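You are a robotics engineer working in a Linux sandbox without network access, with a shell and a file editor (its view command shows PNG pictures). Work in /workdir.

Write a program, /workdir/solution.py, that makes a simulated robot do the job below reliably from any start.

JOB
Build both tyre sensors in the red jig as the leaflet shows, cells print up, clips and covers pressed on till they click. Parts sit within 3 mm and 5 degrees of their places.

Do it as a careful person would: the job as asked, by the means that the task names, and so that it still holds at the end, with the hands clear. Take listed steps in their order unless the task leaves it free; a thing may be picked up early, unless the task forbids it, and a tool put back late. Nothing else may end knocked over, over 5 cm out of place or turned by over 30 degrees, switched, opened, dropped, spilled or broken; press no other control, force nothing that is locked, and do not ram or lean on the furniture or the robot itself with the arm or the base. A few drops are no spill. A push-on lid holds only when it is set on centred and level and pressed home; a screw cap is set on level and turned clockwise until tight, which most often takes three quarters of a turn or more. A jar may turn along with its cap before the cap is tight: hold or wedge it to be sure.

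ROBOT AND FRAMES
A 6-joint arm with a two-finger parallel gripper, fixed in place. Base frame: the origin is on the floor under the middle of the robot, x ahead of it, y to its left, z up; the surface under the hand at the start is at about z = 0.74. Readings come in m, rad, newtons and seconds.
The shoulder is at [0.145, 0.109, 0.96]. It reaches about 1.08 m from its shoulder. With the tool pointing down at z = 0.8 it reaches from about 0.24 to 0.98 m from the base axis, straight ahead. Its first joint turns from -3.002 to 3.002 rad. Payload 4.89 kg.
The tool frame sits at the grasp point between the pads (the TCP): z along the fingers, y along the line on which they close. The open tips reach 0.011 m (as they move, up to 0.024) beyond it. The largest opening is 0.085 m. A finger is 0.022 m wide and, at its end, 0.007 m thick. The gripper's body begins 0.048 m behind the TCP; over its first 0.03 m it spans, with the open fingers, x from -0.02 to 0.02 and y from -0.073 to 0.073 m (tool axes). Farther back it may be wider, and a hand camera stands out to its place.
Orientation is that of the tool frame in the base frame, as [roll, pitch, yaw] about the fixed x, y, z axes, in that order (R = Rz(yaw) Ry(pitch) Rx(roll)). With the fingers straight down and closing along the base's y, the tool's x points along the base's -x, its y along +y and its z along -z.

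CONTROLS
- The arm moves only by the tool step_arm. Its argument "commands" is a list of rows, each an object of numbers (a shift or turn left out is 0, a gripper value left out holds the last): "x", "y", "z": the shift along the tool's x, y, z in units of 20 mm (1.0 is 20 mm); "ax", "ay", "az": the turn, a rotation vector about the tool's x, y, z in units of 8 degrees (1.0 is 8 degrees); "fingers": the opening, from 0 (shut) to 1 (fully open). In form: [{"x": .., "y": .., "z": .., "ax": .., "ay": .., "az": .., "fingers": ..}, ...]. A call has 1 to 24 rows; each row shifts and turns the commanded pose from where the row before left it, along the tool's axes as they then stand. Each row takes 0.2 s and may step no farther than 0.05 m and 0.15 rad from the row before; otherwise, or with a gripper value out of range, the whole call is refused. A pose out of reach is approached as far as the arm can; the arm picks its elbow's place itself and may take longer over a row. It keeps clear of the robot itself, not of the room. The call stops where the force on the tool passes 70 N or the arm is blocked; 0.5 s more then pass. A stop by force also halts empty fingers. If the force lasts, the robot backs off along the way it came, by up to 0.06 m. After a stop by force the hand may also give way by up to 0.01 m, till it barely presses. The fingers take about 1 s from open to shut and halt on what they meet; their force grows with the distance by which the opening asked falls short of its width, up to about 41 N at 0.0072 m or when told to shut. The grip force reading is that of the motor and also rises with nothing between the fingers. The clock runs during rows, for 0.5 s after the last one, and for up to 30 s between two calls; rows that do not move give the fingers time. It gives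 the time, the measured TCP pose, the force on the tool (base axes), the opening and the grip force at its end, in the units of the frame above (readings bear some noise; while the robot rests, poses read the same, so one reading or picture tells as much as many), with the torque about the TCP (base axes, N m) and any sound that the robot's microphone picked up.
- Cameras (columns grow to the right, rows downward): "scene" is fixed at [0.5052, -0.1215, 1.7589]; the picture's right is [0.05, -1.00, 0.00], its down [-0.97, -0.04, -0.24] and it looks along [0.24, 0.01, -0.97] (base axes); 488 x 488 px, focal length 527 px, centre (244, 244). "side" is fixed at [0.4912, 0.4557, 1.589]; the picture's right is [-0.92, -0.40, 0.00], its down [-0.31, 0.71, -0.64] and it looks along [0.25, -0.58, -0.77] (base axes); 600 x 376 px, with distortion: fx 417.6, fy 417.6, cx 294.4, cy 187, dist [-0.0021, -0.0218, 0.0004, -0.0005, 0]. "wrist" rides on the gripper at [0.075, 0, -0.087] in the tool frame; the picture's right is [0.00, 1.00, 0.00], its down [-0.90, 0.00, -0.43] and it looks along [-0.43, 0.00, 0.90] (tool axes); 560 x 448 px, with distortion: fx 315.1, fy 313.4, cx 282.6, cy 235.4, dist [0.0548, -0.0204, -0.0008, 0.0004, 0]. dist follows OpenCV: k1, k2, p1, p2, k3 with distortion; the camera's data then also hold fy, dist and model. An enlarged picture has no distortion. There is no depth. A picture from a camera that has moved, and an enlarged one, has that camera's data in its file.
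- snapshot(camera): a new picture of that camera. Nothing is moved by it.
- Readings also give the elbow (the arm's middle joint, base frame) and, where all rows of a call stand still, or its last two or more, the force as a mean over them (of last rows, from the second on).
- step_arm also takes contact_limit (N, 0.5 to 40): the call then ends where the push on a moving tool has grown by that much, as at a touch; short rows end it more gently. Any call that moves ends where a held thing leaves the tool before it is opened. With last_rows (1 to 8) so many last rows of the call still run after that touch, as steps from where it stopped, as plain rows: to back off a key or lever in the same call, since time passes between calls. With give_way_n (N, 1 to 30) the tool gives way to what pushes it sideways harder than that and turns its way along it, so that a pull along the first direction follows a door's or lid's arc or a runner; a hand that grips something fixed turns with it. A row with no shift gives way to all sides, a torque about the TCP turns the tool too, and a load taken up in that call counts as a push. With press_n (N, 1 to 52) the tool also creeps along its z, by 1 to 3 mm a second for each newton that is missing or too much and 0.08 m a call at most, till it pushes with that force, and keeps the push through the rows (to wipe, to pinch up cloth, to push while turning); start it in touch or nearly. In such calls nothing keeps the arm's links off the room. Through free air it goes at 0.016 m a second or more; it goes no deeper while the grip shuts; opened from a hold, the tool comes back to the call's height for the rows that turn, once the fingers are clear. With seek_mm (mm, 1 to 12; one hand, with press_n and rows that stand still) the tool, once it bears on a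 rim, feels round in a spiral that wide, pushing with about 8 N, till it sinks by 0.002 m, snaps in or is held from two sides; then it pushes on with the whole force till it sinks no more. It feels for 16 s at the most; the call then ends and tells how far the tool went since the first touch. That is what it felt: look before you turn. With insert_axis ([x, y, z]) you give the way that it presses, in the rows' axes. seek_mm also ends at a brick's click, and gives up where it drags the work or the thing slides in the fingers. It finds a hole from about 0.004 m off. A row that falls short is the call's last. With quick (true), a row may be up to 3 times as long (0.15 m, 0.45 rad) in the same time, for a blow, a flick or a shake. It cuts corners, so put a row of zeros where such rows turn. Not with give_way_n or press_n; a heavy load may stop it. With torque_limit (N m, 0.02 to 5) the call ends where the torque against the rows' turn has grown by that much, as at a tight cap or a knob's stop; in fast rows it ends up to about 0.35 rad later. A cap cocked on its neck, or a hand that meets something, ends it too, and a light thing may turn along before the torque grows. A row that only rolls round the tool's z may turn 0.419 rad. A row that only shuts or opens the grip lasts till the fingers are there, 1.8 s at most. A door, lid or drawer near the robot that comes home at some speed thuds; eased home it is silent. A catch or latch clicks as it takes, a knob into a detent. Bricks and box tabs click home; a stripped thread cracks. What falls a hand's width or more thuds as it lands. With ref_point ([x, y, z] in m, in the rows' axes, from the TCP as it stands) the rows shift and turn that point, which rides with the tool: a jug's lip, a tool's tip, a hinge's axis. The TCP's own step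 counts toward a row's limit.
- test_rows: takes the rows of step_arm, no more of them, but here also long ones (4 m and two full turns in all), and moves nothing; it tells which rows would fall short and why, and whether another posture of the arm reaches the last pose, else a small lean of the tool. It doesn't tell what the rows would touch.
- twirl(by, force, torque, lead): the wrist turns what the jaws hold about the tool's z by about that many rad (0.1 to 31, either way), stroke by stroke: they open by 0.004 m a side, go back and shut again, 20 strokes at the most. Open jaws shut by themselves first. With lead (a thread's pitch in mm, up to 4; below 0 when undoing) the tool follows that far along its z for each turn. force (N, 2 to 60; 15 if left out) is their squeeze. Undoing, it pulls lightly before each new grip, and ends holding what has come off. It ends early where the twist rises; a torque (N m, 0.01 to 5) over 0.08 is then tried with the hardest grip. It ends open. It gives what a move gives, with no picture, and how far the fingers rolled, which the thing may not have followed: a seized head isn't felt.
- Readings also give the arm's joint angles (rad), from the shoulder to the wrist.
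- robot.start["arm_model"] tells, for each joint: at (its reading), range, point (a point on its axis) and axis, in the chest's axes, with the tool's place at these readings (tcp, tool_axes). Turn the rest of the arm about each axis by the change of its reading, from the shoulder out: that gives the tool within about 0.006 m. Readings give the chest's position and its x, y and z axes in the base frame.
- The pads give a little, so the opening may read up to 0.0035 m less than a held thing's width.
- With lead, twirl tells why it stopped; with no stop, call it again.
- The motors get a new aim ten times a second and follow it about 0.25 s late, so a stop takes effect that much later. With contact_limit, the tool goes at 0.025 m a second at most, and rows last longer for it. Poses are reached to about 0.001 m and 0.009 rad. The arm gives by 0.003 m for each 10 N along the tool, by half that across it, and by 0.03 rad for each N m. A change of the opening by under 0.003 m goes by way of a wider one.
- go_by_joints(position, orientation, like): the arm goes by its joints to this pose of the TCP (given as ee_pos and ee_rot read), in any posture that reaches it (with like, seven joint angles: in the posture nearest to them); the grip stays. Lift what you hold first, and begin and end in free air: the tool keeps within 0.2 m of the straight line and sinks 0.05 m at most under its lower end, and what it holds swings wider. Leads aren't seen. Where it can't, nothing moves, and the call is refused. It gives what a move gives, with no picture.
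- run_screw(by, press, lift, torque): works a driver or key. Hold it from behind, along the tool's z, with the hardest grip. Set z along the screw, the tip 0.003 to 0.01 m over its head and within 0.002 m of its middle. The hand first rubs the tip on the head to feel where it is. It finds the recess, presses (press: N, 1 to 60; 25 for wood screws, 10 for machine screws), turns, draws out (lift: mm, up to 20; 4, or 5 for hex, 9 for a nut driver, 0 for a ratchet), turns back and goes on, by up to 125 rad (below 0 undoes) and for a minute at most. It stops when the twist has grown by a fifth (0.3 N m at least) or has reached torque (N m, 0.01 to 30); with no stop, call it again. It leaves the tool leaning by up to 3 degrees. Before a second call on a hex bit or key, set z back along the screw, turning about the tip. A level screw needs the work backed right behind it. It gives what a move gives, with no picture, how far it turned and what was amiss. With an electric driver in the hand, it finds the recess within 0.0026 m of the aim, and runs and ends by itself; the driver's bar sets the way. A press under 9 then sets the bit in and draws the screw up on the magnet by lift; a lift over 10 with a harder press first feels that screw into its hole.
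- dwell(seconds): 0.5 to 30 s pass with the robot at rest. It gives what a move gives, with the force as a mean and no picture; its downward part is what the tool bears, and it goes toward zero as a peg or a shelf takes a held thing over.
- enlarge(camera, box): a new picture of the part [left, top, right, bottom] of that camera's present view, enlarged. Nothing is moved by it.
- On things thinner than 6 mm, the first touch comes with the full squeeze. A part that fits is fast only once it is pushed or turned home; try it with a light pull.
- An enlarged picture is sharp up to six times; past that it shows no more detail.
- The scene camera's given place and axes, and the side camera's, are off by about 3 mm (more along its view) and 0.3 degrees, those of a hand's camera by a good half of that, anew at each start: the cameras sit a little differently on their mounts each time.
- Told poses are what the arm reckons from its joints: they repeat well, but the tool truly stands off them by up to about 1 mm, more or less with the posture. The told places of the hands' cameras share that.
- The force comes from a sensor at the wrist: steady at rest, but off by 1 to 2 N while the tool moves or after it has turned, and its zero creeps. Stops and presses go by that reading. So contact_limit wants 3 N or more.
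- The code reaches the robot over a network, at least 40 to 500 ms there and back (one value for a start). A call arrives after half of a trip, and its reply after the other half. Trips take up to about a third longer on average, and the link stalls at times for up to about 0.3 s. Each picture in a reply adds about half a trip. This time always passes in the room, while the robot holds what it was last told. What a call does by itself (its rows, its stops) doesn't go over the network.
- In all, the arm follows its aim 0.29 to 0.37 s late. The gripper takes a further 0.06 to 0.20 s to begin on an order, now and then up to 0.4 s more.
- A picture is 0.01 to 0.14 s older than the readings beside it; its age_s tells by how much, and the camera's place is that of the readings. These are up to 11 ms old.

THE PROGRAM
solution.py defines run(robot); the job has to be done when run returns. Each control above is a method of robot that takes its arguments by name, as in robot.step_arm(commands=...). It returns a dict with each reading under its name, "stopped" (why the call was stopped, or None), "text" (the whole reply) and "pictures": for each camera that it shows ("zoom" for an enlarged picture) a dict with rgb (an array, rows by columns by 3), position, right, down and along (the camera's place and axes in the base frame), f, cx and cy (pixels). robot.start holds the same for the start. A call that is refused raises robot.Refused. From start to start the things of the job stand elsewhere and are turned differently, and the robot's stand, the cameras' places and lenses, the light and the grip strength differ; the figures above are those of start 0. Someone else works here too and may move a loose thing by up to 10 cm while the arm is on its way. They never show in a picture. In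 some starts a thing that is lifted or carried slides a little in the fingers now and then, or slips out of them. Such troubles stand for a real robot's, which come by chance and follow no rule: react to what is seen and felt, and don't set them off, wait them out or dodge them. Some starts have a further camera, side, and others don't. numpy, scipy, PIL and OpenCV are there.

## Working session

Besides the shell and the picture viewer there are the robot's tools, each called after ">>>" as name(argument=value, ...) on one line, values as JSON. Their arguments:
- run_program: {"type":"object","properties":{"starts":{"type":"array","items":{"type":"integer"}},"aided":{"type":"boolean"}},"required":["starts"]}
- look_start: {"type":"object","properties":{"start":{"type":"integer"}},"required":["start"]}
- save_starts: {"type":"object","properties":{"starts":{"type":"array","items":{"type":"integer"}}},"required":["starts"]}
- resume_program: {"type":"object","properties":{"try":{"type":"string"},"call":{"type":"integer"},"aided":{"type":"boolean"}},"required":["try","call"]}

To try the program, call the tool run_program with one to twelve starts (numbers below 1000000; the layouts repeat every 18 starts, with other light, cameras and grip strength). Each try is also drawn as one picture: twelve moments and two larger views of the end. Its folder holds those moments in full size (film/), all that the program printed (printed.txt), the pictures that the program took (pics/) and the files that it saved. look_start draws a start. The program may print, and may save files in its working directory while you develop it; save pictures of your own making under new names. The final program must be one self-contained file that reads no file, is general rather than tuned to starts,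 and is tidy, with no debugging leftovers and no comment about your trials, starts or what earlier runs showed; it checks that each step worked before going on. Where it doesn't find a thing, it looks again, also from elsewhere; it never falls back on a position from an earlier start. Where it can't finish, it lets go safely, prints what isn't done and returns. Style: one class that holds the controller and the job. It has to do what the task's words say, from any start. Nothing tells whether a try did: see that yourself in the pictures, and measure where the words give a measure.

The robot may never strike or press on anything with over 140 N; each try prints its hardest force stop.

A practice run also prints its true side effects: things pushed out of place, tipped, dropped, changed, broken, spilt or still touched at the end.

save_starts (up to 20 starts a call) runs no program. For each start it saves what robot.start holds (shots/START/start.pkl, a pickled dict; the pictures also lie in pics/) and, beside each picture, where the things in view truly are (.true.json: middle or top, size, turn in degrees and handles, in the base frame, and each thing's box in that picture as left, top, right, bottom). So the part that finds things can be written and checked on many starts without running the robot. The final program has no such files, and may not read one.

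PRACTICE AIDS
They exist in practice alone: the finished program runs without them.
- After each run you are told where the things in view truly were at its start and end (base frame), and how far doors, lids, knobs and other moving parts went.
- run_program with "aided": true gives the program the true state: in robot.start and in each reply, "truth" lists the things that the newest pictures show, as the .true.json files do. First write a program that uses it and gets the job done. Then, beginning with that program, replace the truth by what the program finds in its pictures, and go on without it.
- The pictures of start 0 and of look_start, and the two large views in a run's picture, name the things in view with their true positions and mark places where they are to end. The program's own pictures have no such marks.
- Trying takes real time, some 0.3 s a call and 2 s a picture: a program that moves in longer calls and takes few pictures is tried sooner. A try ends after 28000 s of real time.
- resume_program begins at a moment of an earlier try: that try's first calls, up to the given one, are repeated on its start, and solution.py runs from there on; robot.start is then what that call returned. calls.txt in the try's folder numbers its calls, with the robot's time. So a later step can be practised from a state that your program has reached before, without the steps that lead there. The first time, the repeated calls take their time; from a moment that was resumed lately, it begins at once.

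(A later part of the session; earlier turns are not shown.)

```bash
cd /workdir && sed -n 420,900p main.py
```

```text
        return joints, inside & (joints[:, 2] > margin) & (np.abs(error).max(1) < 1e-3)

    # ------------------------------------------------------------ moving

    def read(self, reply):
        self.reply = reply
        self.tool = frame(reply["ee_pos"], Rotation.from_euler("xyz", reply["ee_rot"]).as_matrix())
        self.opening = reply["opening"] / MM
        self.clicks += any(line.startswith("heard") and ("snap" in line or "click" in line)
                           for line in reply["text"].splitlines())

    def send(self, rows, **options):
        """Runs up to 24 rows; tells whether the call was stopped. Notices a part that is gone."""
        self.read(self.robot.step_arm(commands=rows, **options))
        stopped = bool(self.reply["stopped"])
        if self.held and self.opening < self.held.width - 4.5:
            thing = self.held.thing
            thing.pose, self.held = self.tool @ self.held.pose, None
            self.lose(thing)
            raise Trouble(f"the {thing.name} left the fingers")
        return stopped

    def follow(self, poses, step=40 * MM, rest=0, **options):
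        """Moves through tool poses in straight lines; tells whether the arm was stopped on the way."""
        rows, last = [], self.tool
        for pose in poses:
            way, rotvec = difference(last, pose)
            count = int(max(1, np.ceil(np.linalg.norm(way) / step - 1e-6), np.ceil(np.linalg.norm(rotvec) / 0.14)))
            for index in range(count):
                stride = Rotation.from_rotvec(rotvec * index / count).inv().apply(way / count)
                values = np.r_[stride / 0.02, rotvec / count / (8 * DEG)]
                rows.append(dict(zip(("x", "y", "z", "ax", "ay", "az"), map(float, values))))
            last = pose
        rows += [{"z": 0.0}] * rest
        return any(self.send(rows[first:first + 24], **options) for first in range(0, len(rows), 24))

    def go(self, *poses, step=40 * MM):
        """Moves in free air."""
        if self.follow(poses, step, rest=1):
            raise Trouble(f"the arm was stopped: {self.reply['stopped']}")

    def settle(self, goal, point):
        """Brings a point that rides with the tool as near to its goal as the arm's smallest steps allow."""
        for _ in range(4):
            if np.linalg.norm(difference(self.tool, goal)[1]) > 0.6 * DEG:
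                self.go(shift(z=2) @ goal, goal)
            error = apply(goal, point) - apply(self.tool, point)
            if np.abs(error[:2]).max() < 0.38 * MM:
                break
            self.go(shift(z=2) @ frame(error) @ self.tool, frame(error) @ self.tool)

    def touch(self, goal, force=5.0, step=4 * MM):
        """Moves gently towards a pose; tells whether it met something."""
        return self.follow([goal], step, contact_limit=force)

    def sink(self, height):
        """Moves gently straight down, until the tool meets something or is at a height."""
        return self.touch(frame([0, 0, height - self.tool[2, 3]]) @ self.tool, 4.0, 2 * MM)

    def press(self, force):
        """Pushes straight down with a force and eases off again."""
        down = [float(value) for value in -self.tool[2, :3]]
        for newtons, rows in ((force, 10), (1.5, 8)):
            self.send([{"z": 0.0}] * rows, press_n=newtons, insert_axis=down)

    def set_fingers(self, opening):
        opening = float(np.clip(opening, 0, FULL_OPENING))
        if opening != self.fingers:
            self.fingers = opening
            self.send([{"fingers": opening / FULL_OPENING}, {"z": 0.0}])

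    def moving_shapes(self):
        """The hand and what it holds, in the tool frame."""
        shapes = [(hand(round(self.held.width if self.held else self.fingers, 1)), EYE)]
        if self.held:
            shapes.append((KINDS[self.held.thing.name].shape, self.held.pose))
        return shapes

    def raised(self, pose):
        """The pose, lifted until hand and part pass over everything that lies on the bench."""
        lowest = min(apply(pose @ place, form.corners)[:, 2].min() for form, place in self.moving_shapes())
        return frame([0, 0, max(0.0, self.bench + self.TRAVEL_HEIGHT - lowest)]) @ pose

    def room(self, form, pose, things, enough=5 * MM):
        """The room between a shape and some things."""
        for thing in things:
            enough = gap(form, pose, KINDS[thing.name].shape, thing.pose, enough)
            if enough < 0:
                break
        return enough

    def route(self, start, goal):
        """Poses from start to goal that are in reach, keep the wrist in its range and clear the leaflet."""
        ends, _ = self.solve([start, goal])
        tall = self.named("leaflet")
        a, b = start[:3, 3], goal[:3, 3]
        inward = unit(np.r_[(self.arm.points[0] - (a + b) / 2)[:2], 0])
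        spin = np.linalg.norm(difference(start, goal)[1]) if abs(ends[1, 5] - ends[0, 5]) < 2 else abs(ends[1, 5] - ends[0, 5])
        for detour in (0, 0.05, 0.1, 0.16, 0.24):
            count = int(max((np.linalg.norm(b - a) + 2 * detour) / 0.035, spin / 0.125)) + 1
            share = np.arange(1, count + 1)[:, None] / count
            poses = self.forward(ends[0] + share * (ends[1] - ends[0]))[0]
            poses[:, :3, 3] = a + share * (b - a) + detour * np.sin(np.pi * share) * inward
            poses = [self.raised(pose) for pose in poses[:-1]] + [goal]
            clear = all(self.room(form, pose @ place, tall, 0.02) > 0.008
                        for pose in poses[:-1] for form, place in self.moving_shapes())
            if clear and self.solve(poses, margin=0.15)[1].all():
                return poses
        raise Trouble("no free way")

    def rise(self):
        high = self.raised(self.tool)
        if high[2, 3] > self.tool[2, 3] + MM:
            self.follow([shift(z=5) @ self.tool, high] if high[2, 3] > self.tool[2, 3] + 8 * MM else [high], step=15 * MM)

    def travel(self, goal):
        """Goes up, and over to the travelling height above a pose."""
        self.rise()
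        self.go(*self.route(self.tool, self.raised(goal)))

    # ------------------------------------------------------------ pictures

    def view_of(self, camera, picture):
        axes = np.array([picture["right"], picture["down"], picture["along"]], float).T
        told = frame(picture["position"], Rotation.from_matrix(axes).as_matrix())
        rgb = np.asarray(picture["rgb"])
        return Record(camera=camera, rgb=rgb, told=told, pose=told @ self.corrections[camera], f=float(picture["f"]),
                      centre=np.array([picture["cx"], picture["cy"]], float), size=np.array(rgb.shape[1::-1]),
                      soft=cv2.GaussianBlur(np.sqrt(rgb.astype(np.float32) / 255), (0, 0), 0.9), edges=None, masks=None, screens=[])

    @staticmethod
    def project(view, points):
        local = apply(inv(view.pose), points)
        return view.centre + view.f * local[..., :2] / np.maximum(local[..., 2:], 1e-3)

    @staticmethod
    def on_level(view, pixels, z):
        """Where the rays through some pixels meet a level plane."""
        pixels = np.asarray(pixels, float)
        rays = np.concatenate([(pixels - view.centre) / view.f, np.ones_like(pixels[..., :1])], -1) @ view.pose[:3, :3].T
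        return view.pose[:3, 3] + rays * (z - view.pose[2, 3]) / np.minimum(rays[..., 2:], -0.05)

    def camera_now(self, camera):
        """The whole view of a camera, placed as it now stands."""
        whole = self.cameras[camera]
        whole.pose = (self.tool @ self.mount if camera == "wrist" else whole.told) @ self.corrections[camera]
        return whole

    def look(self, camera, points=None, margin=0.0):
        """An enlarged picture of some points with a margin round them, or of the whole view."""
        whole = self.camera_now(camera)
        middle, half = whole.size / 2, whole.size / 2
        if points is not None:
            pixels = self.project(whole, points)
            extra = margin * whole.f / np.linalg.norm(np.mean(points, 0) - whole.pose[:3, 3])
            low, high = pixels.min(0) - extra, pixels.max(0) + extra
            half = whole.size / 2 * np.clip(((high - low) / whole.size).max(), 1 / 6, 1)
            middle = np.clip((low + high) / 2, half, whole.size - half)
        corners = [int(round(value)) for value in np.r_[middle - half, middle + half]]
        view = self.view_of(camera, self.robot.enlarge(camera=camera, box=corners)["pictures"]["zoom"])
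        if camera == "wrist":
            self.tool = view.told @ inv(self.mount)
        view.screens = moved(hand(round(self.opening + 0.5 * bool(self.held))).solids[3:], self.tool)
        return view

    def screens(self, view, subject, *ignored):
        """The solids that may hide a point from a view."""
        solids = list(view.screens)
        for thing in self.things:
            form = KINDS[thing.name].shape
            pose = self.tool @ self.held.pose if self.held and thing is self.held.thing else thing.pose
            near = np.linalg.norm(apply(pose, form.middle) - subject) < form.radius + 0.07
            if near and thing.name in PARTS and not any(thing is other for other in ignored):
                solids += moved(form.screens, pose)
        return solids

    # ------------------------------------------------------------ fitting shapes to pictures

    def seen_edges(self, view, form, pose, screens, most=None):
        """The edge points of a shape that a view should show, their pixels and the normals there."""
        eye = apply(inv(pose), view.pose[:3, 3])
        rays = unit(eye - form.points)
        left, right = (rays * form.left).sum(1), (rays * form.right).sum(1)
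        sharp = (form.left * form.right).sum(1) < 0.9
        index = np.flatnonzero((np.maximum(left, right) > 0.02) & (sharp | (left * right < 0)))
        if most and len(index) > most:
            index = index[np.linspace(0, len(index) - 1, most).astype(int)]
        index = index[~hidden(form.points[index], eye, form.screens, -0.05 * MM)]
        points = apply(pose, form.points[index])
        pixels = self.project(view, points)
        shown = ((pixels > 4) & (pixels < view.size - 5)).all(1) & ~hidden(points, view.pose[:3, 3], screens, 0.4 * MM)
        along = unit(self.project(view, points + 0.1 * MM * form.tangents[index] @ pose[:3, :3].T) - pixels)
        return points[shown], pixels[shown], (along[:, ::-1] * [-1, 1])[shown]

    @staticmethod
    def edge_maps(view):
        """The thin edges of a picture, by strength, sorted into eight directions."""
        if view.edges is None:
            soft = cv2.GaussianBlur(view.soft, (0, 0), 0.8)
            dx, dy = (cv2.Sobel(soft, cv2.CV_32F, *order) / 8 for order in ((1, 0), (0, 1)))
            xx, yy, xy = (dx * dx).sum(2), (dy * dy).sum(2), (dx * dy).sum(2)
            strength = np.sqrt((xx + yy + np.hypot(xx - yy, 2 * xy)) / 2)
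            angle = np.arctan2(2 * xy, xx - yy) / 2
            v, u = np.indices(strength.shape, np.float32)
            ahead, behind = (cv2.remap(strength, u + way * np.cos(angle), v + way * np.sin(angle), cv2.INTER_LINEAR)
                             for way in (1.0, -1.0))
            view.grain = max(float(np.percentile(strength, 40)), 1e-3)
            thin = (strength >= np.maximum(ahead, behind)) * np.clip((strength / view.grain - 2) / 4, 0, 1)
            view.edges = [(thin * np.clip(1 + (np.cos(2 * angle - k * np.pi / 4) - 0.9) / 0.25, 0, 1)).astype(np.float32)
                          for k in range(8)]
        return view.edges

    def search(self, view, form, starts, offsets, tolerance, screens, keep=4):
        """Tries each start pose at each offset; gives the best poses whose edges lie on those of the picture."""
        reach = tolerance * view.f / np.linalg.norm(starts[0][:3, 3] - view.pose[:3, 3])
        spread = cv2.getStructuringElement(cv2.MORPH_ELLIPSE, (2 * max(1, round(reach * 0.8)) + 1,) * 2)
        maps = np.array([cv2.GaussianBlur(cv2.dilate(edges, spread), (0, 0), max(0.7, reach * 0.5))
                         for edges in self.edge_maps(view)])
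        results = []
        for start in starts:
            points, _, normals = self.seen_edges(view, form, start, screens, most=220)
            if len(points) < 15:
                continue
            direction = np.round(np.arctan2(normals[:, 1], normals[:, 0]) / (np.pi / 8)).astype(int) % 8
            pixels = np.clip(self.project(view, points + offsets[:, None]) + 0.5, 0, view.size - 1).astype(int)
            scores = maps[direction, pixels[..., 1], pixels[..., 0]].mean(1)
            results.append((scores.max(), frame(offsets[scores.argmax()]) @ start))
        best = []
        for _, pose in sorted(results, key=lambda result: -result[0]):
            if all(np.abs(apply(pose, form.points[::20]) - apply(other, form.points[::20])).max() > 4 * tolerance
                   for other in best):
                best.append(pose)
                if len(best) == keep:
                    break
        return best

    def measure_edges(self, view, form, pose, screens, reach):
        """For each edge point: how far off the picture's edge is (m), how clear it is, and which way."""
        points, pixels, normals = self.seen_edges(view, form, pose, screens)
        if len(points) < 10:
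            raise Trouble("out of sight")
        self.edge_maps(view)
        local = apply(inv(view.pose), points)
        pixel = local[:, 2] / view.f
        width = max(reach / np.median(pixel), 2.5)
        steps = span(np.ceil(width) + 1.5, 0.5)
        profile = 0
        for aside in span(3, 1.5):
            spots = (pixels + aside * normals[:, ::-1] * [-1, 1])[:, None] + steps[:, None] * normals[:, None]
            profile = profile + cv2.remap(view.soft, spots.astype(np.float32), None, cv2.INTER_LINEAR,
                                          borderMode=cv2.BORDER_REPLICATE) / 5
        slope = np.linalg.norm(profile[:, 2:] - profile[:, :-2], axis=2)
        before, here, after = slope[:, :-2], slope[:, 1:-1], slope[:, 2:]
        clarity = np.clip((here / view.grain - 2) / 4, 0, 1) * ((here > after) & (here >= before))
        best = (clarity * here ** 0.3 * np.exp(-0.5 * (steps[2:-2] / width) ** 2 * 2)).argmax(1)
        before, here, after, clarity = (values[np.arange(len(best)), best] for values in (before, here, after, clarity))
        offset = steps[2:-2][best] + np.clip(0.25 * (before - after) / np.minimum(before - 2 * here + after, -1e-9), -0.5, 0.5)
        across = np.c_[normals, -(normals * local[:, :2]).sum(1) / local[:, 2]] @ view.pose[:3, :3].T
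        return Record(points=points, offset=offset * pixel, clarity=clarity, across=across, pixel=np.median(pixel))

    @staticmethod
    def weigh(edges, reach):
        """Neighbouring edge points err alike, so all of them count as only thirty measurements."""
        noise = max(0.2 * MM, 1.2 * edges.pixel)
        return edges.clarity / (1 + (edges.offset / max(0.4 * reach, edges.pixel)) ** 2) / noise ** 2 * 30 / len(edges.offset)

    def refine(self, view, form, pose, slack, screens, axes=EYE, prior=None):
        """Fits a pose to the edges of a picture; gives it with the share of its edges that were found.

        slack: how far it may be off the prior pose along and about the given axes (mm, degrees).
        """
        prior = pose if prior is None else prior
        stiffness = 1 / (np.array(slack) * np.repeat([MM, DEG], 3)) ** 2
        rotation = axes[:3, :3]
        for reach in np.array([1.0, 0.7, 0.5, 0.35, 0.25, 0.2, 0.2]) * MM:
            centre = apply(pose, form.middle)
            edges = self.measure_edges(view, form, pose, screens, reach)
            slopes = np.c_[edges.across @ rotation, np.cross(edges.points - centre, edges.across) @ rotation]
            strayed = np.r_[(centre - apply(prior, form.middle)) @ rotation,
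                            Rotation.from_matrix(pose[:3, :3] @ prior[:3, :3].T).as_rotvec() @ rotation]
            weighted = slopes.T * self.weigh(edges, reach)
            step = np.linalg.solve(weighted @ slopes + np.diag(stiffness), weighted @ edges.offset - stiffness * strayed)
            pose = frame(rotation @ step[:3]) @ about(centre, rotation @ step[3:]) @ pose
        close = np.abs(edges.offset) < max(0.25 * MM, edges.pixel)
        return Record(pose=pose, quality=float(np.mean(np.minimum(1, 2 * edges.clarity) * close)))

    def fit_near(self, view, form, pose, reach, spin, slack, screens):
        """Fits a thing that stands within `reach` mm and `spin` degrees of a pose."""
        for step in (1.5, 0.5) if reach > 4 else (0.5,):
            centre = apply(pose, form.middle)
            angle = step * MM / np.linalg.norm(form.points - form.middle, axis=1).max() / DEG
            starts = [about(centre, [0, 0, value * DEG]) @ pose for value in span(spin, angle)]
            offsets = grid(span(reach, step), span(reach, step))
            pose = (self.search(view, form, starts, offsets, 0.7 * step * MM, screens, keep=1) or [pose])[0]
            reach, spin = 1.5 * step, min(spin, 1.5 * angle)
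        return self.refine(view, form, pose, slack, screens)

    def support(self, point):
        """The height on which a thing at this place would rest."""
        heights = np.linspace(0, 30, 61) * MM
        column = np.c_[np.tile(point[:2], (len(heights), 1)), self.bench + heights]
        solids = [planes for thing in self.named("jig", "stand") + list(self.built.values())
                  for planes in moved(KINDS[thing.name].shape.screens, thing.pose)]
        filled = [heights[(column @ planes[:, :3].T <= planes[:, 3] + 0.35 * MM).all(1)].max(initial=0) for planes in solids]
        return self.bench + max(filled, default=0)

    def identify(self, view, name, point, reach, ignored=None):
        """Finds how a thing lies, given its place within `reach` mm."""
        what = KINDS[name]
        form = what.shape
        screens = self.screens(view, point, ignored)
        height = self.support(point) if name in PARTS else self.bench
        step = float(np.clip(form.radius / MM / 16, 1.0, 3.0))
        angle = step * 1.3 * MM / form.radius / DEG
        offsets = grid(span(reach, step), span(reach, step))
        fits = []
        for rest in what.rests:
            round_one = name == "cell" and rest[2, 2] > 0.9
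            starts = [frame([*point[:2], height]) @ turn("z", heading) @ rest
                      for heading in ([0] if round_one else np.arange(0, 360, angle))]
            for pose in self.search(view, form, starts, offsets, 0.8 * step * MM, screens, keep=3):
                fits.append(self.fit_near(view, form, pose, min(4, 1.2 * step), 0 if round_one else angle,
                                          (5, 5, 0.5, 0.5, 0.5, 5), screens))
                fits[-1].quality -= 0.03 * (rest is not what.rests[0])
        fits.sort(key=lambda fit: -fit.quality)
        if name in PARTS and view.camera == "wrist" and fits and fits[0].quality < self.SURE_FIT:
            fits += [self.fit_askew(view, form, fit.pose, screens) for fit in fits[:4]]
        return max(fits, key=lambda fit: fit.quality, default=Record(pose=None, quality=0.0))

    def fit_askew(self, view, form, pose, screens):
        """Fits a part that may lie tilted or on top of something, given a level pose that looks like it."""
        best = Record(pose=pose, quality=0.0)
        for tilt, spin, rises, step in ((36, 12, (-8, 0, 8), 12), (8, 4, (-3, 0, 3), 4)):
            centre = apply(pose, form.middle)
            ray = (view.pose[:3, 3] - centre) / (view.pose[2, 3] - centre[2])
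            starts = [frame(ray * rise * MM) @ about(centre, np.array(angles) * DEG) @ pose
                      for rise in rises for angles in product(span(tilt, step), span(tilt, step), span(spin, step))]
            starts = [start for start in starts if apply(start, form.corners)[:, 2].min() > self.bench - 5 * MM]
            offsets = grid(span(step / 3, step / 12), span(step / 3, step / 12))
            for found in self.search(view, form, starts, offsets, step / 10 * MM, screens) if starts else ():
                fit = self.refine(view, form, found, (5, 5, 5, 10, 10, 10), screens)
                fit.quality -= 0.06
                best = max(best, fit, key=lambda one: one.quality)
            pose = best.pose
        return best

    def brightness(self, view, pose, xs, ys, z):
        """Grey values at a grid of points on a part."""
        pixels = self.project(view, apply(pose, grid(xs, ys, [z]))).astype(np.float32)
        return cv2.remap(view.soft, pixels[None], None, cv2.INTER_LINEAR)[0].mean(1) ** 2

    def read_print(self, view, name, pose):
        """Turns the pose of a cell or a cover so that it agrees with the print on it."""
        if name not in ("cell", "cover") or pose[2, 2] ** 2 < 0.5:
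            return pose
        middle = frame(KINDS[name].shape.middle)
        over, round_ = (middle @ turn(axis, 180) @ inv(middle) for axis in "xz")
        pose = pose if pose[2, 2] > 0 else pose @ over
        if name == "cell":
            face = self.brightness(view, pose, span(7.5, 0.25), span(7.5, 0.25), 5)
            return pose if np.mean(face < 0.72 * np.median(face)) > 0.02 else pose @ over
        upper, lower = (self.brightness(view, pose, span(24, 0.3), side * np.arange(0.5, 9, 0.3), 11) for side in (1, -1))
        if np.mean(np.r_[upper, lower] > 1.8 * np.median(np.r_[upper, lower])) < 0.04:
            return pose @ over
        return pose if upper.mean() > lower.mean() else pose @ round_

    # ------------------------------------------------------------ finding the things

    def named(self, *names):
        return [thing for thing in self.things if thing.name in names]

    def loose(self, name):
        return [thing for thing in self.named(name) if not thing.seated]

    @staticmethod
    def tone_masks(view):
        """Sorts the pixels by their colour against that of the bench mat, whatever the light."""
        if view.masks:
            return view.masks
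        logs = np.log(cv2.GaussianBlur(view.rgb.astype(np.float32), (0, 0), 0.7) + 6)
        tones = np.dstack([logs[..., 0] - logs[..., 1], logs[..., 2] - logs[..., 1], logs[..., 1]])
        greenish = (tones[..., 0] < -0.08) & (tones[..., 1] < 0.08)
        usual = np.median(tones[greenish], 0) if greenish.mean() > 0.02 else np.float32([-0.22, -0.14, 4.75])
        mat = (greenish & (np.abs(tones - usual) < [0.15, 0.2, 0.6]).all(2)).astype(np.float32)[..., None]
        sums = cv2.resize(np.dstack([(tones - usual) * mat, mat]), None, fx=1 / 8, fy=1 / 8, interpolation=cv2.INTER_AREA)
        sums = cv2.GaussianBlur(sums, (0, 0), 4)
        tones -= usual + cv2.resize(sums[..., :3] / (sums[..., 3:] + 1e-3), tuple(map(int, view.size)))
        view.masks = {name: cv2.inRange(tones, low, high) for name, (low, high) in TONES.items()}
        return view.masks

    def silhouette(self, view, points, grow=0.0):
        mask = np.zeros(view.rgb.shape[:2], np.uint8)
        hull = cv2.convexHull(np.clip(self.project(view, points), -5000, 5000).astype(np.int32))
        cv2.fillConvexPoly(mask, hull, 255)
        width = 2 * grow * view.f / np.linalg.norm(np.mean(points, 0) - view.pose[:3, 3])
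        cv2.polylines(mask, [hull], True, 255, int(np.clip(width, 1, 500)))
        return mask

    def arm_mask(self, view):
        """The pixels that the robot may cover."""
        mask = np.zeros(view.rgb.shape[:2], np.uint8)
        if view.camera == "wrist":
            v, u = np.indices(mask.shape)[:, ::4, ::4]
            points = self.on_level(view, np.c_[u.ravel(), v.ravel()], self.bench)
            covered = hidden(points, view.pose[:3, 3], view.screens, 3 * MM).reshape(u.shape)
            return cv2.resize(covered.astype(np.uint8) * 255, mask.shape[::-1], interpolation=cv2.INTER_NEAREST)
        joints = np.array(self.reply["joint angles"])[self.real_joints]
        places = self.forward(joints[None])[2][0]
        for pair in zip(places, places[1:]):
            mask |= self.silhouette(view, np.array(pair), 0.1)
        return mask | self.silhouette(view, apply(self.tool, hand(round(self.opening)).corners), 0.01)

    def blobs(self, view, mask, height, smallest, largest, join=3 * MM):
        """Outlines, on the plane at a height over the bench, of the patches of a mask with an area in bounds (mm²)."""
        pixel = np.linalg.norm(self.on_level(view, view.size / 2, self.bench) - view.pose[:3, 3]) / view.f
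        mask = cv2.morphologyEx(mask, cv2.MORPH_CLOSE, np.ones((2 * max(1, round(join / pixel / 2)) + 1,) * 2, np.uint8))
        found = []
        for contour in cv2.findContours(cv2.dilate(mask, np.ones((2, 2), np.uint8)), cv2.RETR_EXTERNAL, cv2.CHAIN_APPROX_NONE)[0]:
            points = self.on_level(view, contour[:, 0] - 0.5, self.bench + height)
            flat = (points[:, :2] / MM).astype(np.float32)
            area = cv2.contourArea(flat)
            if smallest < area < largest:
                middle, sides, _ = cv2.minAreaRect(flat)
                found.append(Record(points=points, area=area, sides=sorted(sides),
                                    middle=np.r_[np.array(middle) * MM, self.bench + height]))
        return sorted(found, key=lambda blob: -blob.area)

    def add(self, name, pose):
        self.things.append(Record(name=name, pose=pose, seated=False))
        return self.things[-1]

    def forget(self, thing):
        self.things = [other for other in self.things if other is not thing]

    def lose(self, thing):
        """Forgets a part, but for the place near which it is likely to be."""
        self.forget(thing)
        self.built = {step: other for step, other in self.built.items() if other is not thing}
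        self.lost = thing

    def all_found(self):
        return all(len(self.named(name)) == 2 for name in PARTS) and all(map(self.named, ("jig", "stand", "leaflet")))

    def find_furniture(self, view):
        """Finds the bench's outline, the jig, the parts stand and the leaflet, where they are not yet known."""
        masks = self.tone_masks(view)
        mats = [blob.points[:, :2] for blob in self.blobs(view, masks["mat"], 0, 2e4, 1e7)]
        if mats:
            known = [] if self.bench_outline is None else [self.bench_outline]
            self.bench_outline = cv2.convexHull(np.concatenate(mats + known).astype(np.float32))[:, 0]
        for name, length, width in (("jig", 240, 92), ("stand", 150, 84)):
            for blob in self.blobs(view, masks[KINDS[name].tone], 8 * MM, 0.4 * length * width, 1.5 * length * width, 8 * MM):
                if not self.named(name) and np.allclose(blob.sides, (width, length), atol=25) and self.on_bench(blob.middle):
                    fit = self.identify(self.look(view.camera, blob.points, 15 * MM), name, blob.middle, 15)
                    if fit.quality > 0.4:
                        self.add(name, fit.pose)
        self.jig = next(iter(self.named("jig")), None)
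        if self.jig and not self.named("leaflet"):
            self.find_leaflet(view, masks)

    def find_leaflet(self, view, masks):
        """The leaflet's foot is the long straight edge of the white sheet that is next to the jig."""
        sheets = self.blobs(view, masks["white"] & ~self.arm_mask(view), 0, 2e4, 1e7, 12 * MM)
        jig = self.jig.pose[:3, 3]
        feet = []
        for sheet in sheets:
            corners = cv2.approxPolyDP(cv2.convexHull(sheet.points[:, :2].astype(np.float32)), 0.006, True)[:, 0]
            feet += [(np.linalg.norm((a + b) / 2 - jig[:2]), a, b) for a, b in zip(corners, np.roll(corners, -1, 0))
                     if 0.38 < np.linalg.norm(b - a) < 0.46]
        if feet:
            distance, a, b = min(feet, key=lambda foot: foot[0])
            back = unit(b - a)[::-1] * [1, -1]
            back = back if back @ (a - jig[:2]) > 0 else -back
            if distance < 0.35:
                self.add("leaflet", frame([*(a + b) / 2, self.bench]) @ turn("z", np.arctan2(back[1], back[0]) / DEG))

    def on_bench(self, point, margin=0.0):
        return self.bench_outline is not None and cv2.pointPolygonTest(
            self.bench_outline, (float(point[0]), float(point[1])), True) > margin

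    def coverage(self, view, name, pose, grow=0.0):
```

```bash
cd /workdir && sed -n 900,1500p main.py
```

```text
    def coverage(self, view, name, pose, grow=0.0):
        """The share of a thing's outline that shows its colour."""
        place = self.silhouette(view, apply(pose, KINDS[name].shape.corners), grow) > 0
        return (self.tone_masks(view)[KINDS[name].tone][place] > 0).sum() / max(1, place.sum())

    def find_parts(self, view):
        """Adds the parts in a picture that are not yet known."""
        covered = self.arm_mask(view)
        for thing in self.named("leaflet"):
            covered |= self.silhouette(view, apply(thing.pose, KINDS["leaflet"].shape.corners), 3 * MM)
        for name, (height, smallest, largest) in BLOB_SIZES.items():
            for blob in self.blobs(view, self.tone_masks(view)[KINDS[name].tone] & ~covered, height * MM, smallest, largest):
                alike = PARTS if KINDS[name].tone == "grey" else [name]
                if len(self.named(name)) < 2 and not self.taken(blob.middle, *alike) and self.on_bench(blob.middle, 10 * MM):
                    self.examine(view.camera, name, blob.middle, 6 + 0.35 * KINDS[name].shape.radius / MM)

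    def taken(self, point, *names):
        """Whether a known thing of one of these names lies at a place."""
        return any(np.linalg.norm((middle_of(thing) - point)[:2]) < 0.6 * KINDS[thing.name].shape.radius
                   for thing in self.named(*names))

    def examine(self, camera, name, point, reach):
        """Takes a close picture of a place and adds the part of that name, if one lies within `reach` mm."""
        form = KINDS[name].shape
        view = self.look(camera, point[None], form.radius + reach * MM)
        point = self.on_level(view, self.project(view, point), self.support(point) + 5 * MM)
        fit = self.identify(view, name, point, reach)
        if (fit.quality > self.FAIR_FIT and self.coverage(view, name, fit.pose) > 0.15
                and not self.taken(apply(fit.pose, form.middle), name)):
            self.add(name, self.read_print(view, name, fit.pose))

    def search_near(self, name, point):
        """Searches the surroundings of a place for a part, with the hand's camera."""
        count = len(self.named(name))
        spot = np.r_[point[:2], self.bench + 15 * MM]
        tools = np.array([frame(spot) @ turn("z", heading) @ turn("y", lean) @ shift(z=65) @ DOWN
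                          for heading in range(0, 360, 45) for lean in (0, -20)])
        costs = self.posture_costs(tools)
        for index in [index for index in np.argsort(costs) if np.isfinite(costs[index])]:
            if self.room(hand(FULL_OPENING), tools[index], self.named("leaflet"), 0.02) > 0.01:
                self.set_fingers(FULL_OPENING)
                self.travel(tools[index])
                self.find_parts(self.look("wrist"))
                if len(self.named(name)) == count:
                    self.examine("wrist", name, spot, 30)
                break

    def survey(self, camera, wanted):
        """Searches a camera's view, whole and then piece by piece, until `wanted()` holds."""
        view = self.look(camera)
        self.find_furniture(view)
        if not self.jig:
            return
        self.find_parts(view)
        areas = [apply(stand.pose, KINDS["stand"].shape.corners) for stand in self.named("stand")]
        for corner in product((0.3, 0.05, 0.55), repeat=2):
            areas.append(self.on_level(view, (np.array(corner) + [[0, 0], [0.4, 0.4]]) * view.size, self.bench))
        for points in areas:
            if not wanted() and self.on_bench(points.mean(0), -0.05):
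                self.find_parts(self.look(camera, points, 10 * MM))

    def lookouts(self):
        """Places for the hand from which it frees the fixed cameras' view, or overlooks the bench itself."""
        base = self.arm.points[0]
        for camera, reach, headings, height in (("fixed", 0.42, (-50, 45), 0.25), ("wrist", 0.66, (0, -28, 28), 0.2)):
            for heading in headings:
                facing = frame([base[0], base[1], self.bench + height]) @ turn("z", heading)
                yield camera, facing @ frame([reach, 0, 0]) @ DOWN

    def find(self, wanted):
        """Looks, from ever more places, until `wanted()` holds."""
        self.survey("scene", wanted)
        for camera, pose in self.lookouts():
            if wanted():
                return True
            self.set_fingers(FULL_OPENING)
            self.travel(pose)
            for name in self.fixed_cameras if camera == "fixed" else [camera]:
                if not wanted():
                    self.survey(name, wanted)
        return bool(wanted())

    # ------------------------------------------------------------ calibration

    def calibrate(self):
        """Learns where the hand's camera truly sits: it views the jig from several sides, then the fingers touch it."""
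        form = KINDS["jig"].shape
        views, pose = [], self.jig.pose
        for nest, heading in ((1, 0), (1, -90), (0, 90), (0, 0)):
            self.travel(frame((pose @ NESTS[nest])[:3, 3]) @ turn("z", heading) @ shift(z=55) @ DOWN)
            views.append(self.look("wrist", apply(pose @ NESTS[nest], ring(90, 50, 0)), 18 * MM))
            fit = self.fit_near(views[-1], form, pose, 12 if len(views) == 1 else 6, 2, (5, 5, 6, 0.5, 0.5, 2), views[-1].screens)
            if fit.quality < 0.4:
                raise Trouble("the jig is not where it seemed to be")
            views[-1].seen, pose = fit.pose, fit.pose
        pose, mount = self.reconcile(views, pose, self.mount @ self.corrections["wrist"])

        self.set_fingers(0)
        spot = frame((pose @ NESTS[0])[:3, 3]) @ turn("z", 90) @ DOWN @ shift(z=-tip(0))
        self.go(shift(z=9) @ spot)
        if not self.sink(spot[2, 3] - 8 * MM):
            raise Trouble("the fingers did not meet the jig")
        deeper = self.tool[2, 3] - spot[2, 3]
        self.rise()
        self.corrections["wrist"] = inv(self.mount) @ frame([0, 0, -deeper]) @ mount
        self.settle_on(frame([0, 0, deeper]) @ pose)
        self.calibrated = True

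    def reconcile(self, views, jig, mount):
        """The level pose of the jig and the camera's mount that best explain the edges in all views."""
        sights = []
        for view in views:
            edges = self.measure_edges(view, KINDS["jig"].shape, view.seen, view.screens, 0.2 * MM)
            found = apply(inv(view.pose), edges.points + edges.across * edges.offset[:, None])
            sights.append((view.told @ inv(self.mount), apply(inv(view.seen), edges.points), found,
                           edges.across @ view.pose[:3, :3], np.sqrt(self.weigh(edges, 0.2 * MM))))

        def poses(values):
            return (shift(*values[:3]) @ level(jig) @ turn("z", values[3]),
                    mount @ shift(*values[4:7]) @ turn("xyz", values[7:]))

        def misfit(values):
            errors = [values[2:3] / 6, values[4:] / [2, 2, 2, 0.25, 0.25, 0.25]]
            new_jig, new_mount = poses(values)
            for tool, points, found, across, weights in sights:
                local = apply(inv(tool @ new_mount) @ new_jig, points)
                errors.append(((local * found[:, 2:] / local[:, 2:] - found) * across).sum(1) * weights)
            return np.concatenate(errors)

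        return poses(least_squares(misfit, np.zeros(10)).x)

    def settle_on(self, jig):
        """Moves all that the fixed cameras saw, and their places, so that they agree with the measured jig."""
        change = jig @ inv(level(self.jig.pose))
        for thing in self.things:
            thing.pose = change @ thing.pose
        told = self.cameras["scene"].told
        self.corrections["scene"] = inv(told) @ change @ told @ self.corrections["scene"]
        self.jig.pose = jig
        self.bench = jig[2, 3]

    # ------------------------------------------------------------ choosing a grip

    def fits_between(self, name, grip, pose, others, clearance, spare):
        """Whether the fingers can close on, or open from, a part at a pose without meeting anything else."""
        tool = pose @ grip.pose
        for opening in (grip.width + 0.6, min(FULL_OPENING, grip.width + spare)):
            form = hand(opening)
            if apply(tool, form.corners)[:, 2].min() < self.bench + 0.8 * MM:
                return False
            if gap(form, tool, KINDS[name].shape, pose, MM) < 0 or self.room(form, tool, others, clearance) < clearance:
                return False
        return self.room(form, tool, self.named("leaflet"), 0.01) > 0.008

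    def posture_costs(self, tools):
        """What speaks against each of some tool poses; infinite where the arm cannot work there."""
        lean = slant(-tools[:, 2, 2])
        costs = np.full(len(tools), np.inf)
        upright = np.flatnonzero(lean < self.MAX_LEAN)
        if len(upright):
            joints, reached = self.solve(tools[upright])
            reached &= self.solve(shift(z=50) @ tools[upright])[1]
            strain = 4 * np.maximum(0, 0.6 - joints[:, 2]) + 0.15 * np.abs(joints[:, 5]) + 3 * np.maximum(0, np.abs(joints[:, 5]) - 2.6)
            costs[upright] = np.where(reached, strain + (lean[upright] / 30) ** 2, np.inf)
        return costs

    def plan(self, thing, goals, seating):
        """The best grip that takes a part from where it lies to one of some poses, or None."""
        what = KINDS[thing.name]
        others = [other for other in self.things if other is not thing and other.name != "leaflet"]
        options = grips(thing.name)
        poses = np.array([grip.pose for grip in options])
        own = np.array([grip.cost for grip in options])
        if seating:
            own = own + slant(-(what.seat @ poses)[:, 2, 2]) / 8 - 0.5 * (poses[:, :3, 0] @ what.watch)
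        picks = np.array([self.posture_costs(thing.pose @ twin @ poses) for twin in what.twins])
        useful = np.isfinite(picks).any(0)
        puts = np.full((len(goals), len(options)), np.inf)
        for row, goal in zip(puts, goals):
            row[useful] = self.posture_costs(goal @ poses[useful])
        costs = own + picks[:, None] + puts
        order = [np.unravel_index(index, costs.shape) for index in np.argsort(costs, axis=None)[:np.isfinite(costs).sum()]]

        @lru_cache(maxsize=None)
        def can_put(goal, index):
            above = shift(z=what.drop) @ goals[goal]
            return self.fits_between(thing.name, options[index], above, others, 0.3 * MM, 5)

        @lru_cache(maxsize=None)
        def can_pick(twin, index, clearance, spare):
            return self.fits_between(thing.name, options[index], thing.pose @ what.twins[twin], others, clearance, spare)

        best = None
        for clearance, spare, penalty in ((2 * MM, 9, 0), (1.0 * MM, 5, 1.5), (0.3 * MM, 3, 4)):
            for twin, goal, index in order:
                cost = costs[twin, goal, index] + penalty
                if best and cost > best.cost:
                    break
                if can_put(goal, index) and can_pick(twin, index, clearance, spare):
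                    best = Record(grip=options[index], twin=what.twins[twin], goal=goals[goal], spare=spare,
                                  seating=seating, cost=cost)
        return best

    def free_spot(self, thing):
        """The nearest place on the bench with room all round and well within reach."""
        spots = self.arm.points[0] * [1, 1, 0] + grid(np.arange(400, 800, 20), span(500, 20), [self.bench / MM])
        radius = np.linalg.norm((spots - self.arm.points[0])[:, :2], axis=1)
        spots = np.array([spot for spot in spots[(radius > 0.5) & (radius < 0.76)] if self.on_bench(spot, 0.06)])
        edges = np.concatenate([apply(other.pose, KINDS[other.name].shape.points[::5])
                                for other in self.things if other is not thing])
        free = np.array([np.linalg.norm(edges[:, :2] - spot[:2], axis=1).min() for spot in spots])
        return spots[np.argmin(np.linalg.norm(spots - thing.pose[:3, 3], axis=1) + 10 * np.maximum(0, 0.1 - free))]

    def choose(self, thing, seat):
        """A plan that seats a part or, failing that, lays it down nearer or more upright."""
        plan = self.plan(thing, [seat], True)
        if plan:
            return plan
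        spot = frame(self.free_spot(thing))
        for rest in sorted(KINDS[thing.name].rests, key=lambda rest: -rest[2, 2]):
            plan = self.plan(thing, [spot @ turn("z", heading) @ rest for heading in range(0, 360, 60)], False)
            if plan:
                return plan
        raise Trouble(f"no way to grip the {thing.name}")

    # ------------------------------------------------------------ picking up

    def measure_lying(self, thing):
        """Measures a part with the hand's camera; forgets it if it is not there."""
        form = KINDS[thing.name].shape
        view = self.look("wrist", apply(thing.pose, form.corners), 10 * MM)
        centre = apply(thing.pose, form.middle)
        screens = self.screens(view, centre, thing)
        spin = 0 if len(KINDS[thing.name].twins) > 1 else 8
        fit = self.fit_near(view, form, thing.pose, 7, spin, (5, 5, 0.4, 0.5, 0.5, 5 if spin else 0.1), screens)
        if fit.quality < self.SURE_FIT:
            fit = max(fit, self.identify(view, thing.name, centre, 12, thing), key=lambda one: one.quality)
        if fit.quality < self.GOOD_FIT or self.coverage(view, thing.name, fit.pose) < 0.1:
            self.lose(thing)
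            raise Trouble(f"the {thing.name} is not where it was")
        thing.pose = self.read_print(view, thing.name, fit.pose)

    def pick(self, thing, seat):
        """Grips a part and lifts it; gives the plan for it."""
        plan = self.choose(thing, seat)
        for _ in range(4):
            self.rise()
            self.set_fingers(max(plan.grip.width + 9, 45))
            above = thing.pose @ plan.twin @ plan.grip.pose
            self.travel(above)
            self.measure_lying(thing)
            plan = self.choose(thing, seat)
            way, rotvec = difference(above, thing.pose @ plan.twin @ plan.grip.pose)
            if np.linalg.norm(rotvec) < 35 * DEG and np.linalg.norm(way) < 30 * MM:
                break
        thing.pose = thing.pose @ plan.twin
        grasp = thing.pose @ plan.grip.pose
        self.set_fingers(plan.grip.width + plan.spare)
        self.go(self.raised(grasp), shift(z=16) @ grasp, step=15 * MM)
        if self.touch(grasp) and self.tool[2, 3] > grasp[2, 3] + 1.2 * MM:
            raise Trouble(f"the fingers met something on the way to the {thing.name}")
        self.set_fingers(0)
        if not -4.5 < self.opening - plan.grip.width < 2.5:
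            self.set_fingers(max(self.opening, plan.grip.width) + plan.spare)
            raise Trouble(f"the fingers missed the {thing.name}")
        pose = inv(self.tool) @ thing.pose
        pose[1, 3] = inv(plan.grip.pose)[1, 3]
        self.held = Record(thing=thing, pose=pose, width=plan.grip.width)
        self.rise()
        return plan

    def measure_held(self, view):
        """Measures how the part now sits in the fingers."""
        name = self.held.thing.name
        form = KINDS[name].shape
        expected = self.tool @ self.held.pose
        pinch = apply(self.tool, [0, 0, (tip(self.held.width) - 2) * MM])
        slack = (3, 0.7, 0.5, 1, 5, 0.1 if len(KINDS[name].twins) > 1 else 2)
        best = None
        for reach, step, swing in ((1.5, 0.5, 4), (7, 1.0, 40)):
            angle = step * MM / form.radius / DEG
            starts = [about(pinch, self.tool[:3, 1] * value * DEG) @ expected for value in span(swing, angle)]
            offsets = grid(span(reach, step), span(0.6, 0.6), span(0.7 * reach, step)) @ self.tool[:3, :3].T
            for pose in self.search(view, form, starts, offsets, 0.7 * step * MM, view.screens, keep=3):
                fit = self.refine(view, form, pose, slack, view.screens, self.tool, expected if reach < 2 else None)
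                best = fit if best is None or fit.quality > best.quality else best
            if best and best.quality > self.SURE_FIT:
                break
            slack = (3, 0.7, 3, *slack[3:])
        if best is None or best.quality < self.FAIR_FIT:
            raise Trouble(f"the {name} cannot be made out in the fingers")
        self.held.pose = inv(self.tool) @ best.pose

    # ------------------------------------------------------------ putting down

    def seat(self, name, nest):
        """Where a part belongs."""
        shell = self.built.get(("shell", nest)) if name != "shell" else None
        return (shell.pose if shell else self.jig.pose @ NESTS[nest]) @ KINDS[name].seat

    def measure_jig(self, view, nest):
        """Measures the jig, together with what it already holds, as the arm in this posture sees it."""
        members = [thing for thing in self.things if thing.seated]
        shell = self.built.get(("shell", nest))
        shown = [self.jig] + ([shell] if shell and ("cover", nest) not in self.built else [])
        form = combined([(KINDS[thing.name].shape, inv(self.jig.pose) @ thing.pose) for thing in shown])
        form.middle = NESTS[nest][:3, 3]
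        screens = self.screens(view, apply(self.jig.pose, form.middle), *shown)
        fit = self.fit_near(view, form, self.jig.pose, 1.5, 0, (1, 1, 0.6, 0.05, 0.05, 0.2), screens)
        if fit.quality > 0.35:
            change = fit.pose @ inv(self.jig.pose)
            for thing in [self.jig] + members:
                thing.pose = change @ thing.pose

    def line_up(self, name, nest):
        """Measures the held part and its seat in one picture; gives the tool pose that would seat it."""
        form = KINDS[name].shape
        seat = self.seat(name, nest)
        points = np.r_[apply(self.tool @ self.held.pose, form.corners), apply(seat, form.corners),
                       apply(seat, circle(44, 0))]
        view = self.look("wrist", points, 6 * MM)
        self.measure_held(view)
        self.measure_jig(view, nest)
        return self.seat(name, nest) @ inv(self.held.pose)

    def let_go(self):
        held, self.held = self.held, None
        held.thing.pose = self.tool @ held.pose
        self.set_fingers(held.width + 5)
        self.rise()

    def lay_down(self, pose):
        """Lays the held part on the bench at a pose, to be gripped anew."""
        thing = self.held.thing
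        self.travel(pose @ inv(self.held.pose))
        self.measure_held(self.look("wrist", apply(self.tool @ self.held.pose, KINDS[thing.name].shape.corners), 10 * MM))
        goal = pose @ inv(self.held.pose)
        self.go(self.raised(goal), shift(z=10) @ goal, step=15 * MM)
        self.sink(goal[2, 3] - 5 * MM)
        self.let_go()
        thing.pose = pose

    def put_away(self):
        """Lays the held part down on a free place, as it hangs in the fingers."""
        thing = self.held.thing
        self.rise()
        thing.pose = self.tool @ self.held.pose
        way = self.free_spot(thing) - middle_of(thing)
        self.travel(frame(way * [1, 1, 0]) @ self.tool)
        self.sink(self.bench)
        self.let_go()
        self.lose(thing)

    def headroom(self, goal):
        """How far above a tool pose the fingers come to rest on the jig or its parts."""
        for height in np.arange(0, 8, 0.25):
            if self.room(hand(self.held.width), shift(z=height) @ goal, [self.jig, *self.built.values()], MM) > 0:
                return height * MM
        return np.inf

    def insert(self, name, nest):
        """Lowers the held part into its seat, and aims anew if it meets a rim; tells whether it clicked."""
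        what = KINDS[name]
        clicks = self.clicks
        self.travel(self.seat(name, nest) @ inv(self.held.pose))
        goal = self.line_up(name, nest)
        self.go(self.raised(goal), step=15 * MM)
        for _ in range(4):
            self.go(shift(z=what.lead + 4) @ goal, step=15 * MM)
            goal = self.line_up(name, nest)
            lowest = goal[2, 3] + self.headroom(goal)
            self.settle(shift(z=what.lead + 1.5) @ goal, apply(self.held.pose, [0, 0, 0]))
            self.sink(goal[2, 3] - 3 * MM)
            if what.clicks:
                self.press(15.0)
            if self.clicks > clicks or self.tool[2, 3] < lowest + 1.1 * MM:
                self.let_go()
                return self.clicks > clicks
        raise Trouble(f"the {name} does not go into its seat")

    def press_home(self, name, nest):
        """Presses a clip or a cover with the tips of the shut fingers; tells whether it clicked."""
        clicks = self.clicks
        top = self.seat(name, nest) @ frame([0, 0, KINDS[name].shape.high[2]]) @ DOWN @ shift(z=-tip(0))
        tools = np.array([top, top @ turn("z", 180)])
        top = tools[np.argmin(self.posture_costs(tools))]
        self.set_fingers(0)
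        self.travel(top)
        self.go(shift(z=8) @ top, step=15 * MM)
        self.sink(top[2, 3] - 3 * MM)
        for force in (25.0, 45.0):
            if self.clicks == clicks:
                self.press(force)
        self.rise()
        return self.clicks > clicks

    def sits(self, view, thing, nest):
        """Measures a part in a picture of its nest; tells whether it is in its seat."""
        form = KINDS[thing.name].shape
        seat = self.seat(thing.name, nest)
        spin = 0 if thing.name == "cell" else 4
        fit = self.fit_near(view, form, seat, 2.5, spin, (1, 1, 1, 3, 3, 3 if spin else 0.1),
                            self.screens(view, seat[:3, 3], thing))
        thing.pose = self.read_print(view, thing.name, fit.pose) if thing.name == "cell" else fit.pose
        way, rotvec = difference(seat, thing.pose)
        return (fit.quality > self.GOOD_FIT and np.linalg.norm(way[:2]) < 2.2 * MM and abs(way[2]) < 1.0 * MM
                and np.linalg.norm(rotvec[:2]) < 3 * DEG and abs(rotvec[2]) < 4.5 * DEG)

    def check(self, thing, nest):
        """Looks at a part that was let go in its seat, from a second side if in doubt; tells whether it sits."""
        shell = self.seat("shell", nest)
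        points = apply(shell, KINDS["shell"].shape.corners if thing.name == "shell" else ring(92, 50, 5))
        self.set_fingers(FULL_OPENING if thing.name == "cover" else 60)
        for second in (False, True):
            if second:
                tools = np.array([shell @ turn("z", heading) @ shift(z=45) @ DOWN for heading in (45, 135, 225, 315)])
                self.travel(tools[np.argmin(self.posture_costs(tools))])
            view = self.look("wrist", points, 4 * MM)
            thing.pose = self.seat(thing.name, nest)
            self.measure_jig(view, nest)
            if self.sits(view, thing, nest):
                return True
        return False

    # ------------------------------------------------------------ the job

    def place(self, name, nest):
        """One try at a step of the leaflet."""
        if not self.loose(name):
            raise Trouble(f"no {name} was found")
        seat = self.seat(name, nest)
        thing = min(self.loose(name), key=lambda other: self.room(KINDS[name].shape, other.pose, [self.jig], 1.0))
        plan = self.pick(thing, seat)
        if not plan.seating:
            self.lay_down(plan.goal)
            return
        clicked = self.insert(name, nest)
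        if KINDS[name].clicks and not clicked:
            clicked = self.press_home(name, nest)
        if not self.check(thing, nest):
            self.lose(thing)
            raise Trouble(f"the {name} does not sit right")
        thing.seated, thing.doubtful = True, KINDS[name].clicks and not clicked
        self.built[name, nest] = thing

    def take_stock(self):
        """Frees the hand, and finds anew everything that is loose."""
        if self.held:
            self.put_away()
        self.rise()
        self.things = [thing for thing in self.things if thing.seated or (thing is self.jig and self.calibrated)]
        self.jig = next(iter(self.named("jig")), None)
        self.find(self.all_found)
        if not self.jig:
            raise Trouble("the jig was not found")
        if not self.calibrated:
            self.calibrate()
        lost, self.lost = self.lost, None
        for point in [middle_of(lost), *(self.seat("shell", nest)[:3, 3] for nest in (0, 1))] if lost else ():
            if len(self.named(lost.name)) < 2:
                self.search_near(lost.name, point)

    def run(self):
        fresh = False
        for name, nest in STEPS:
            for _ in range(self.TRIES):
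                try:
                    if not fresh:
                        self.take_stock()
                        fresh = True
                    self.place(name, nest)
                except (Trouble, self.robot.Refused) as trouble:
                    print(f"{name} {nest + 1}: {trouble}")
                    fresh = False
                if (name, nest) in self.built:
                    break
            else:
                break
        self.finish()

    def finish(self):
        """Leaves the hand empty and clear of the work, and tells what is not done."""
        try:
            if self.held:
                self.put_away()
            self.travel(next(self.lookouts())[1])
        except (Trouble, self.robot.Refused) as trouble:
            print(f"While clearing the hand: {trouble}")
        undone = [f"{name} {nest + 1}" for name, nest in STEPS if (name, nest) not in self.built]
        undone += [f"the click of {name} {nest + 1}" for (name, nest), thing in self.built.items() if thing.doubtful]
        print("Not done: " + ", ".join(undone) if undone else "Both sensors are built.")


def run(robot):
    SensorBuilder(robot).run()
```

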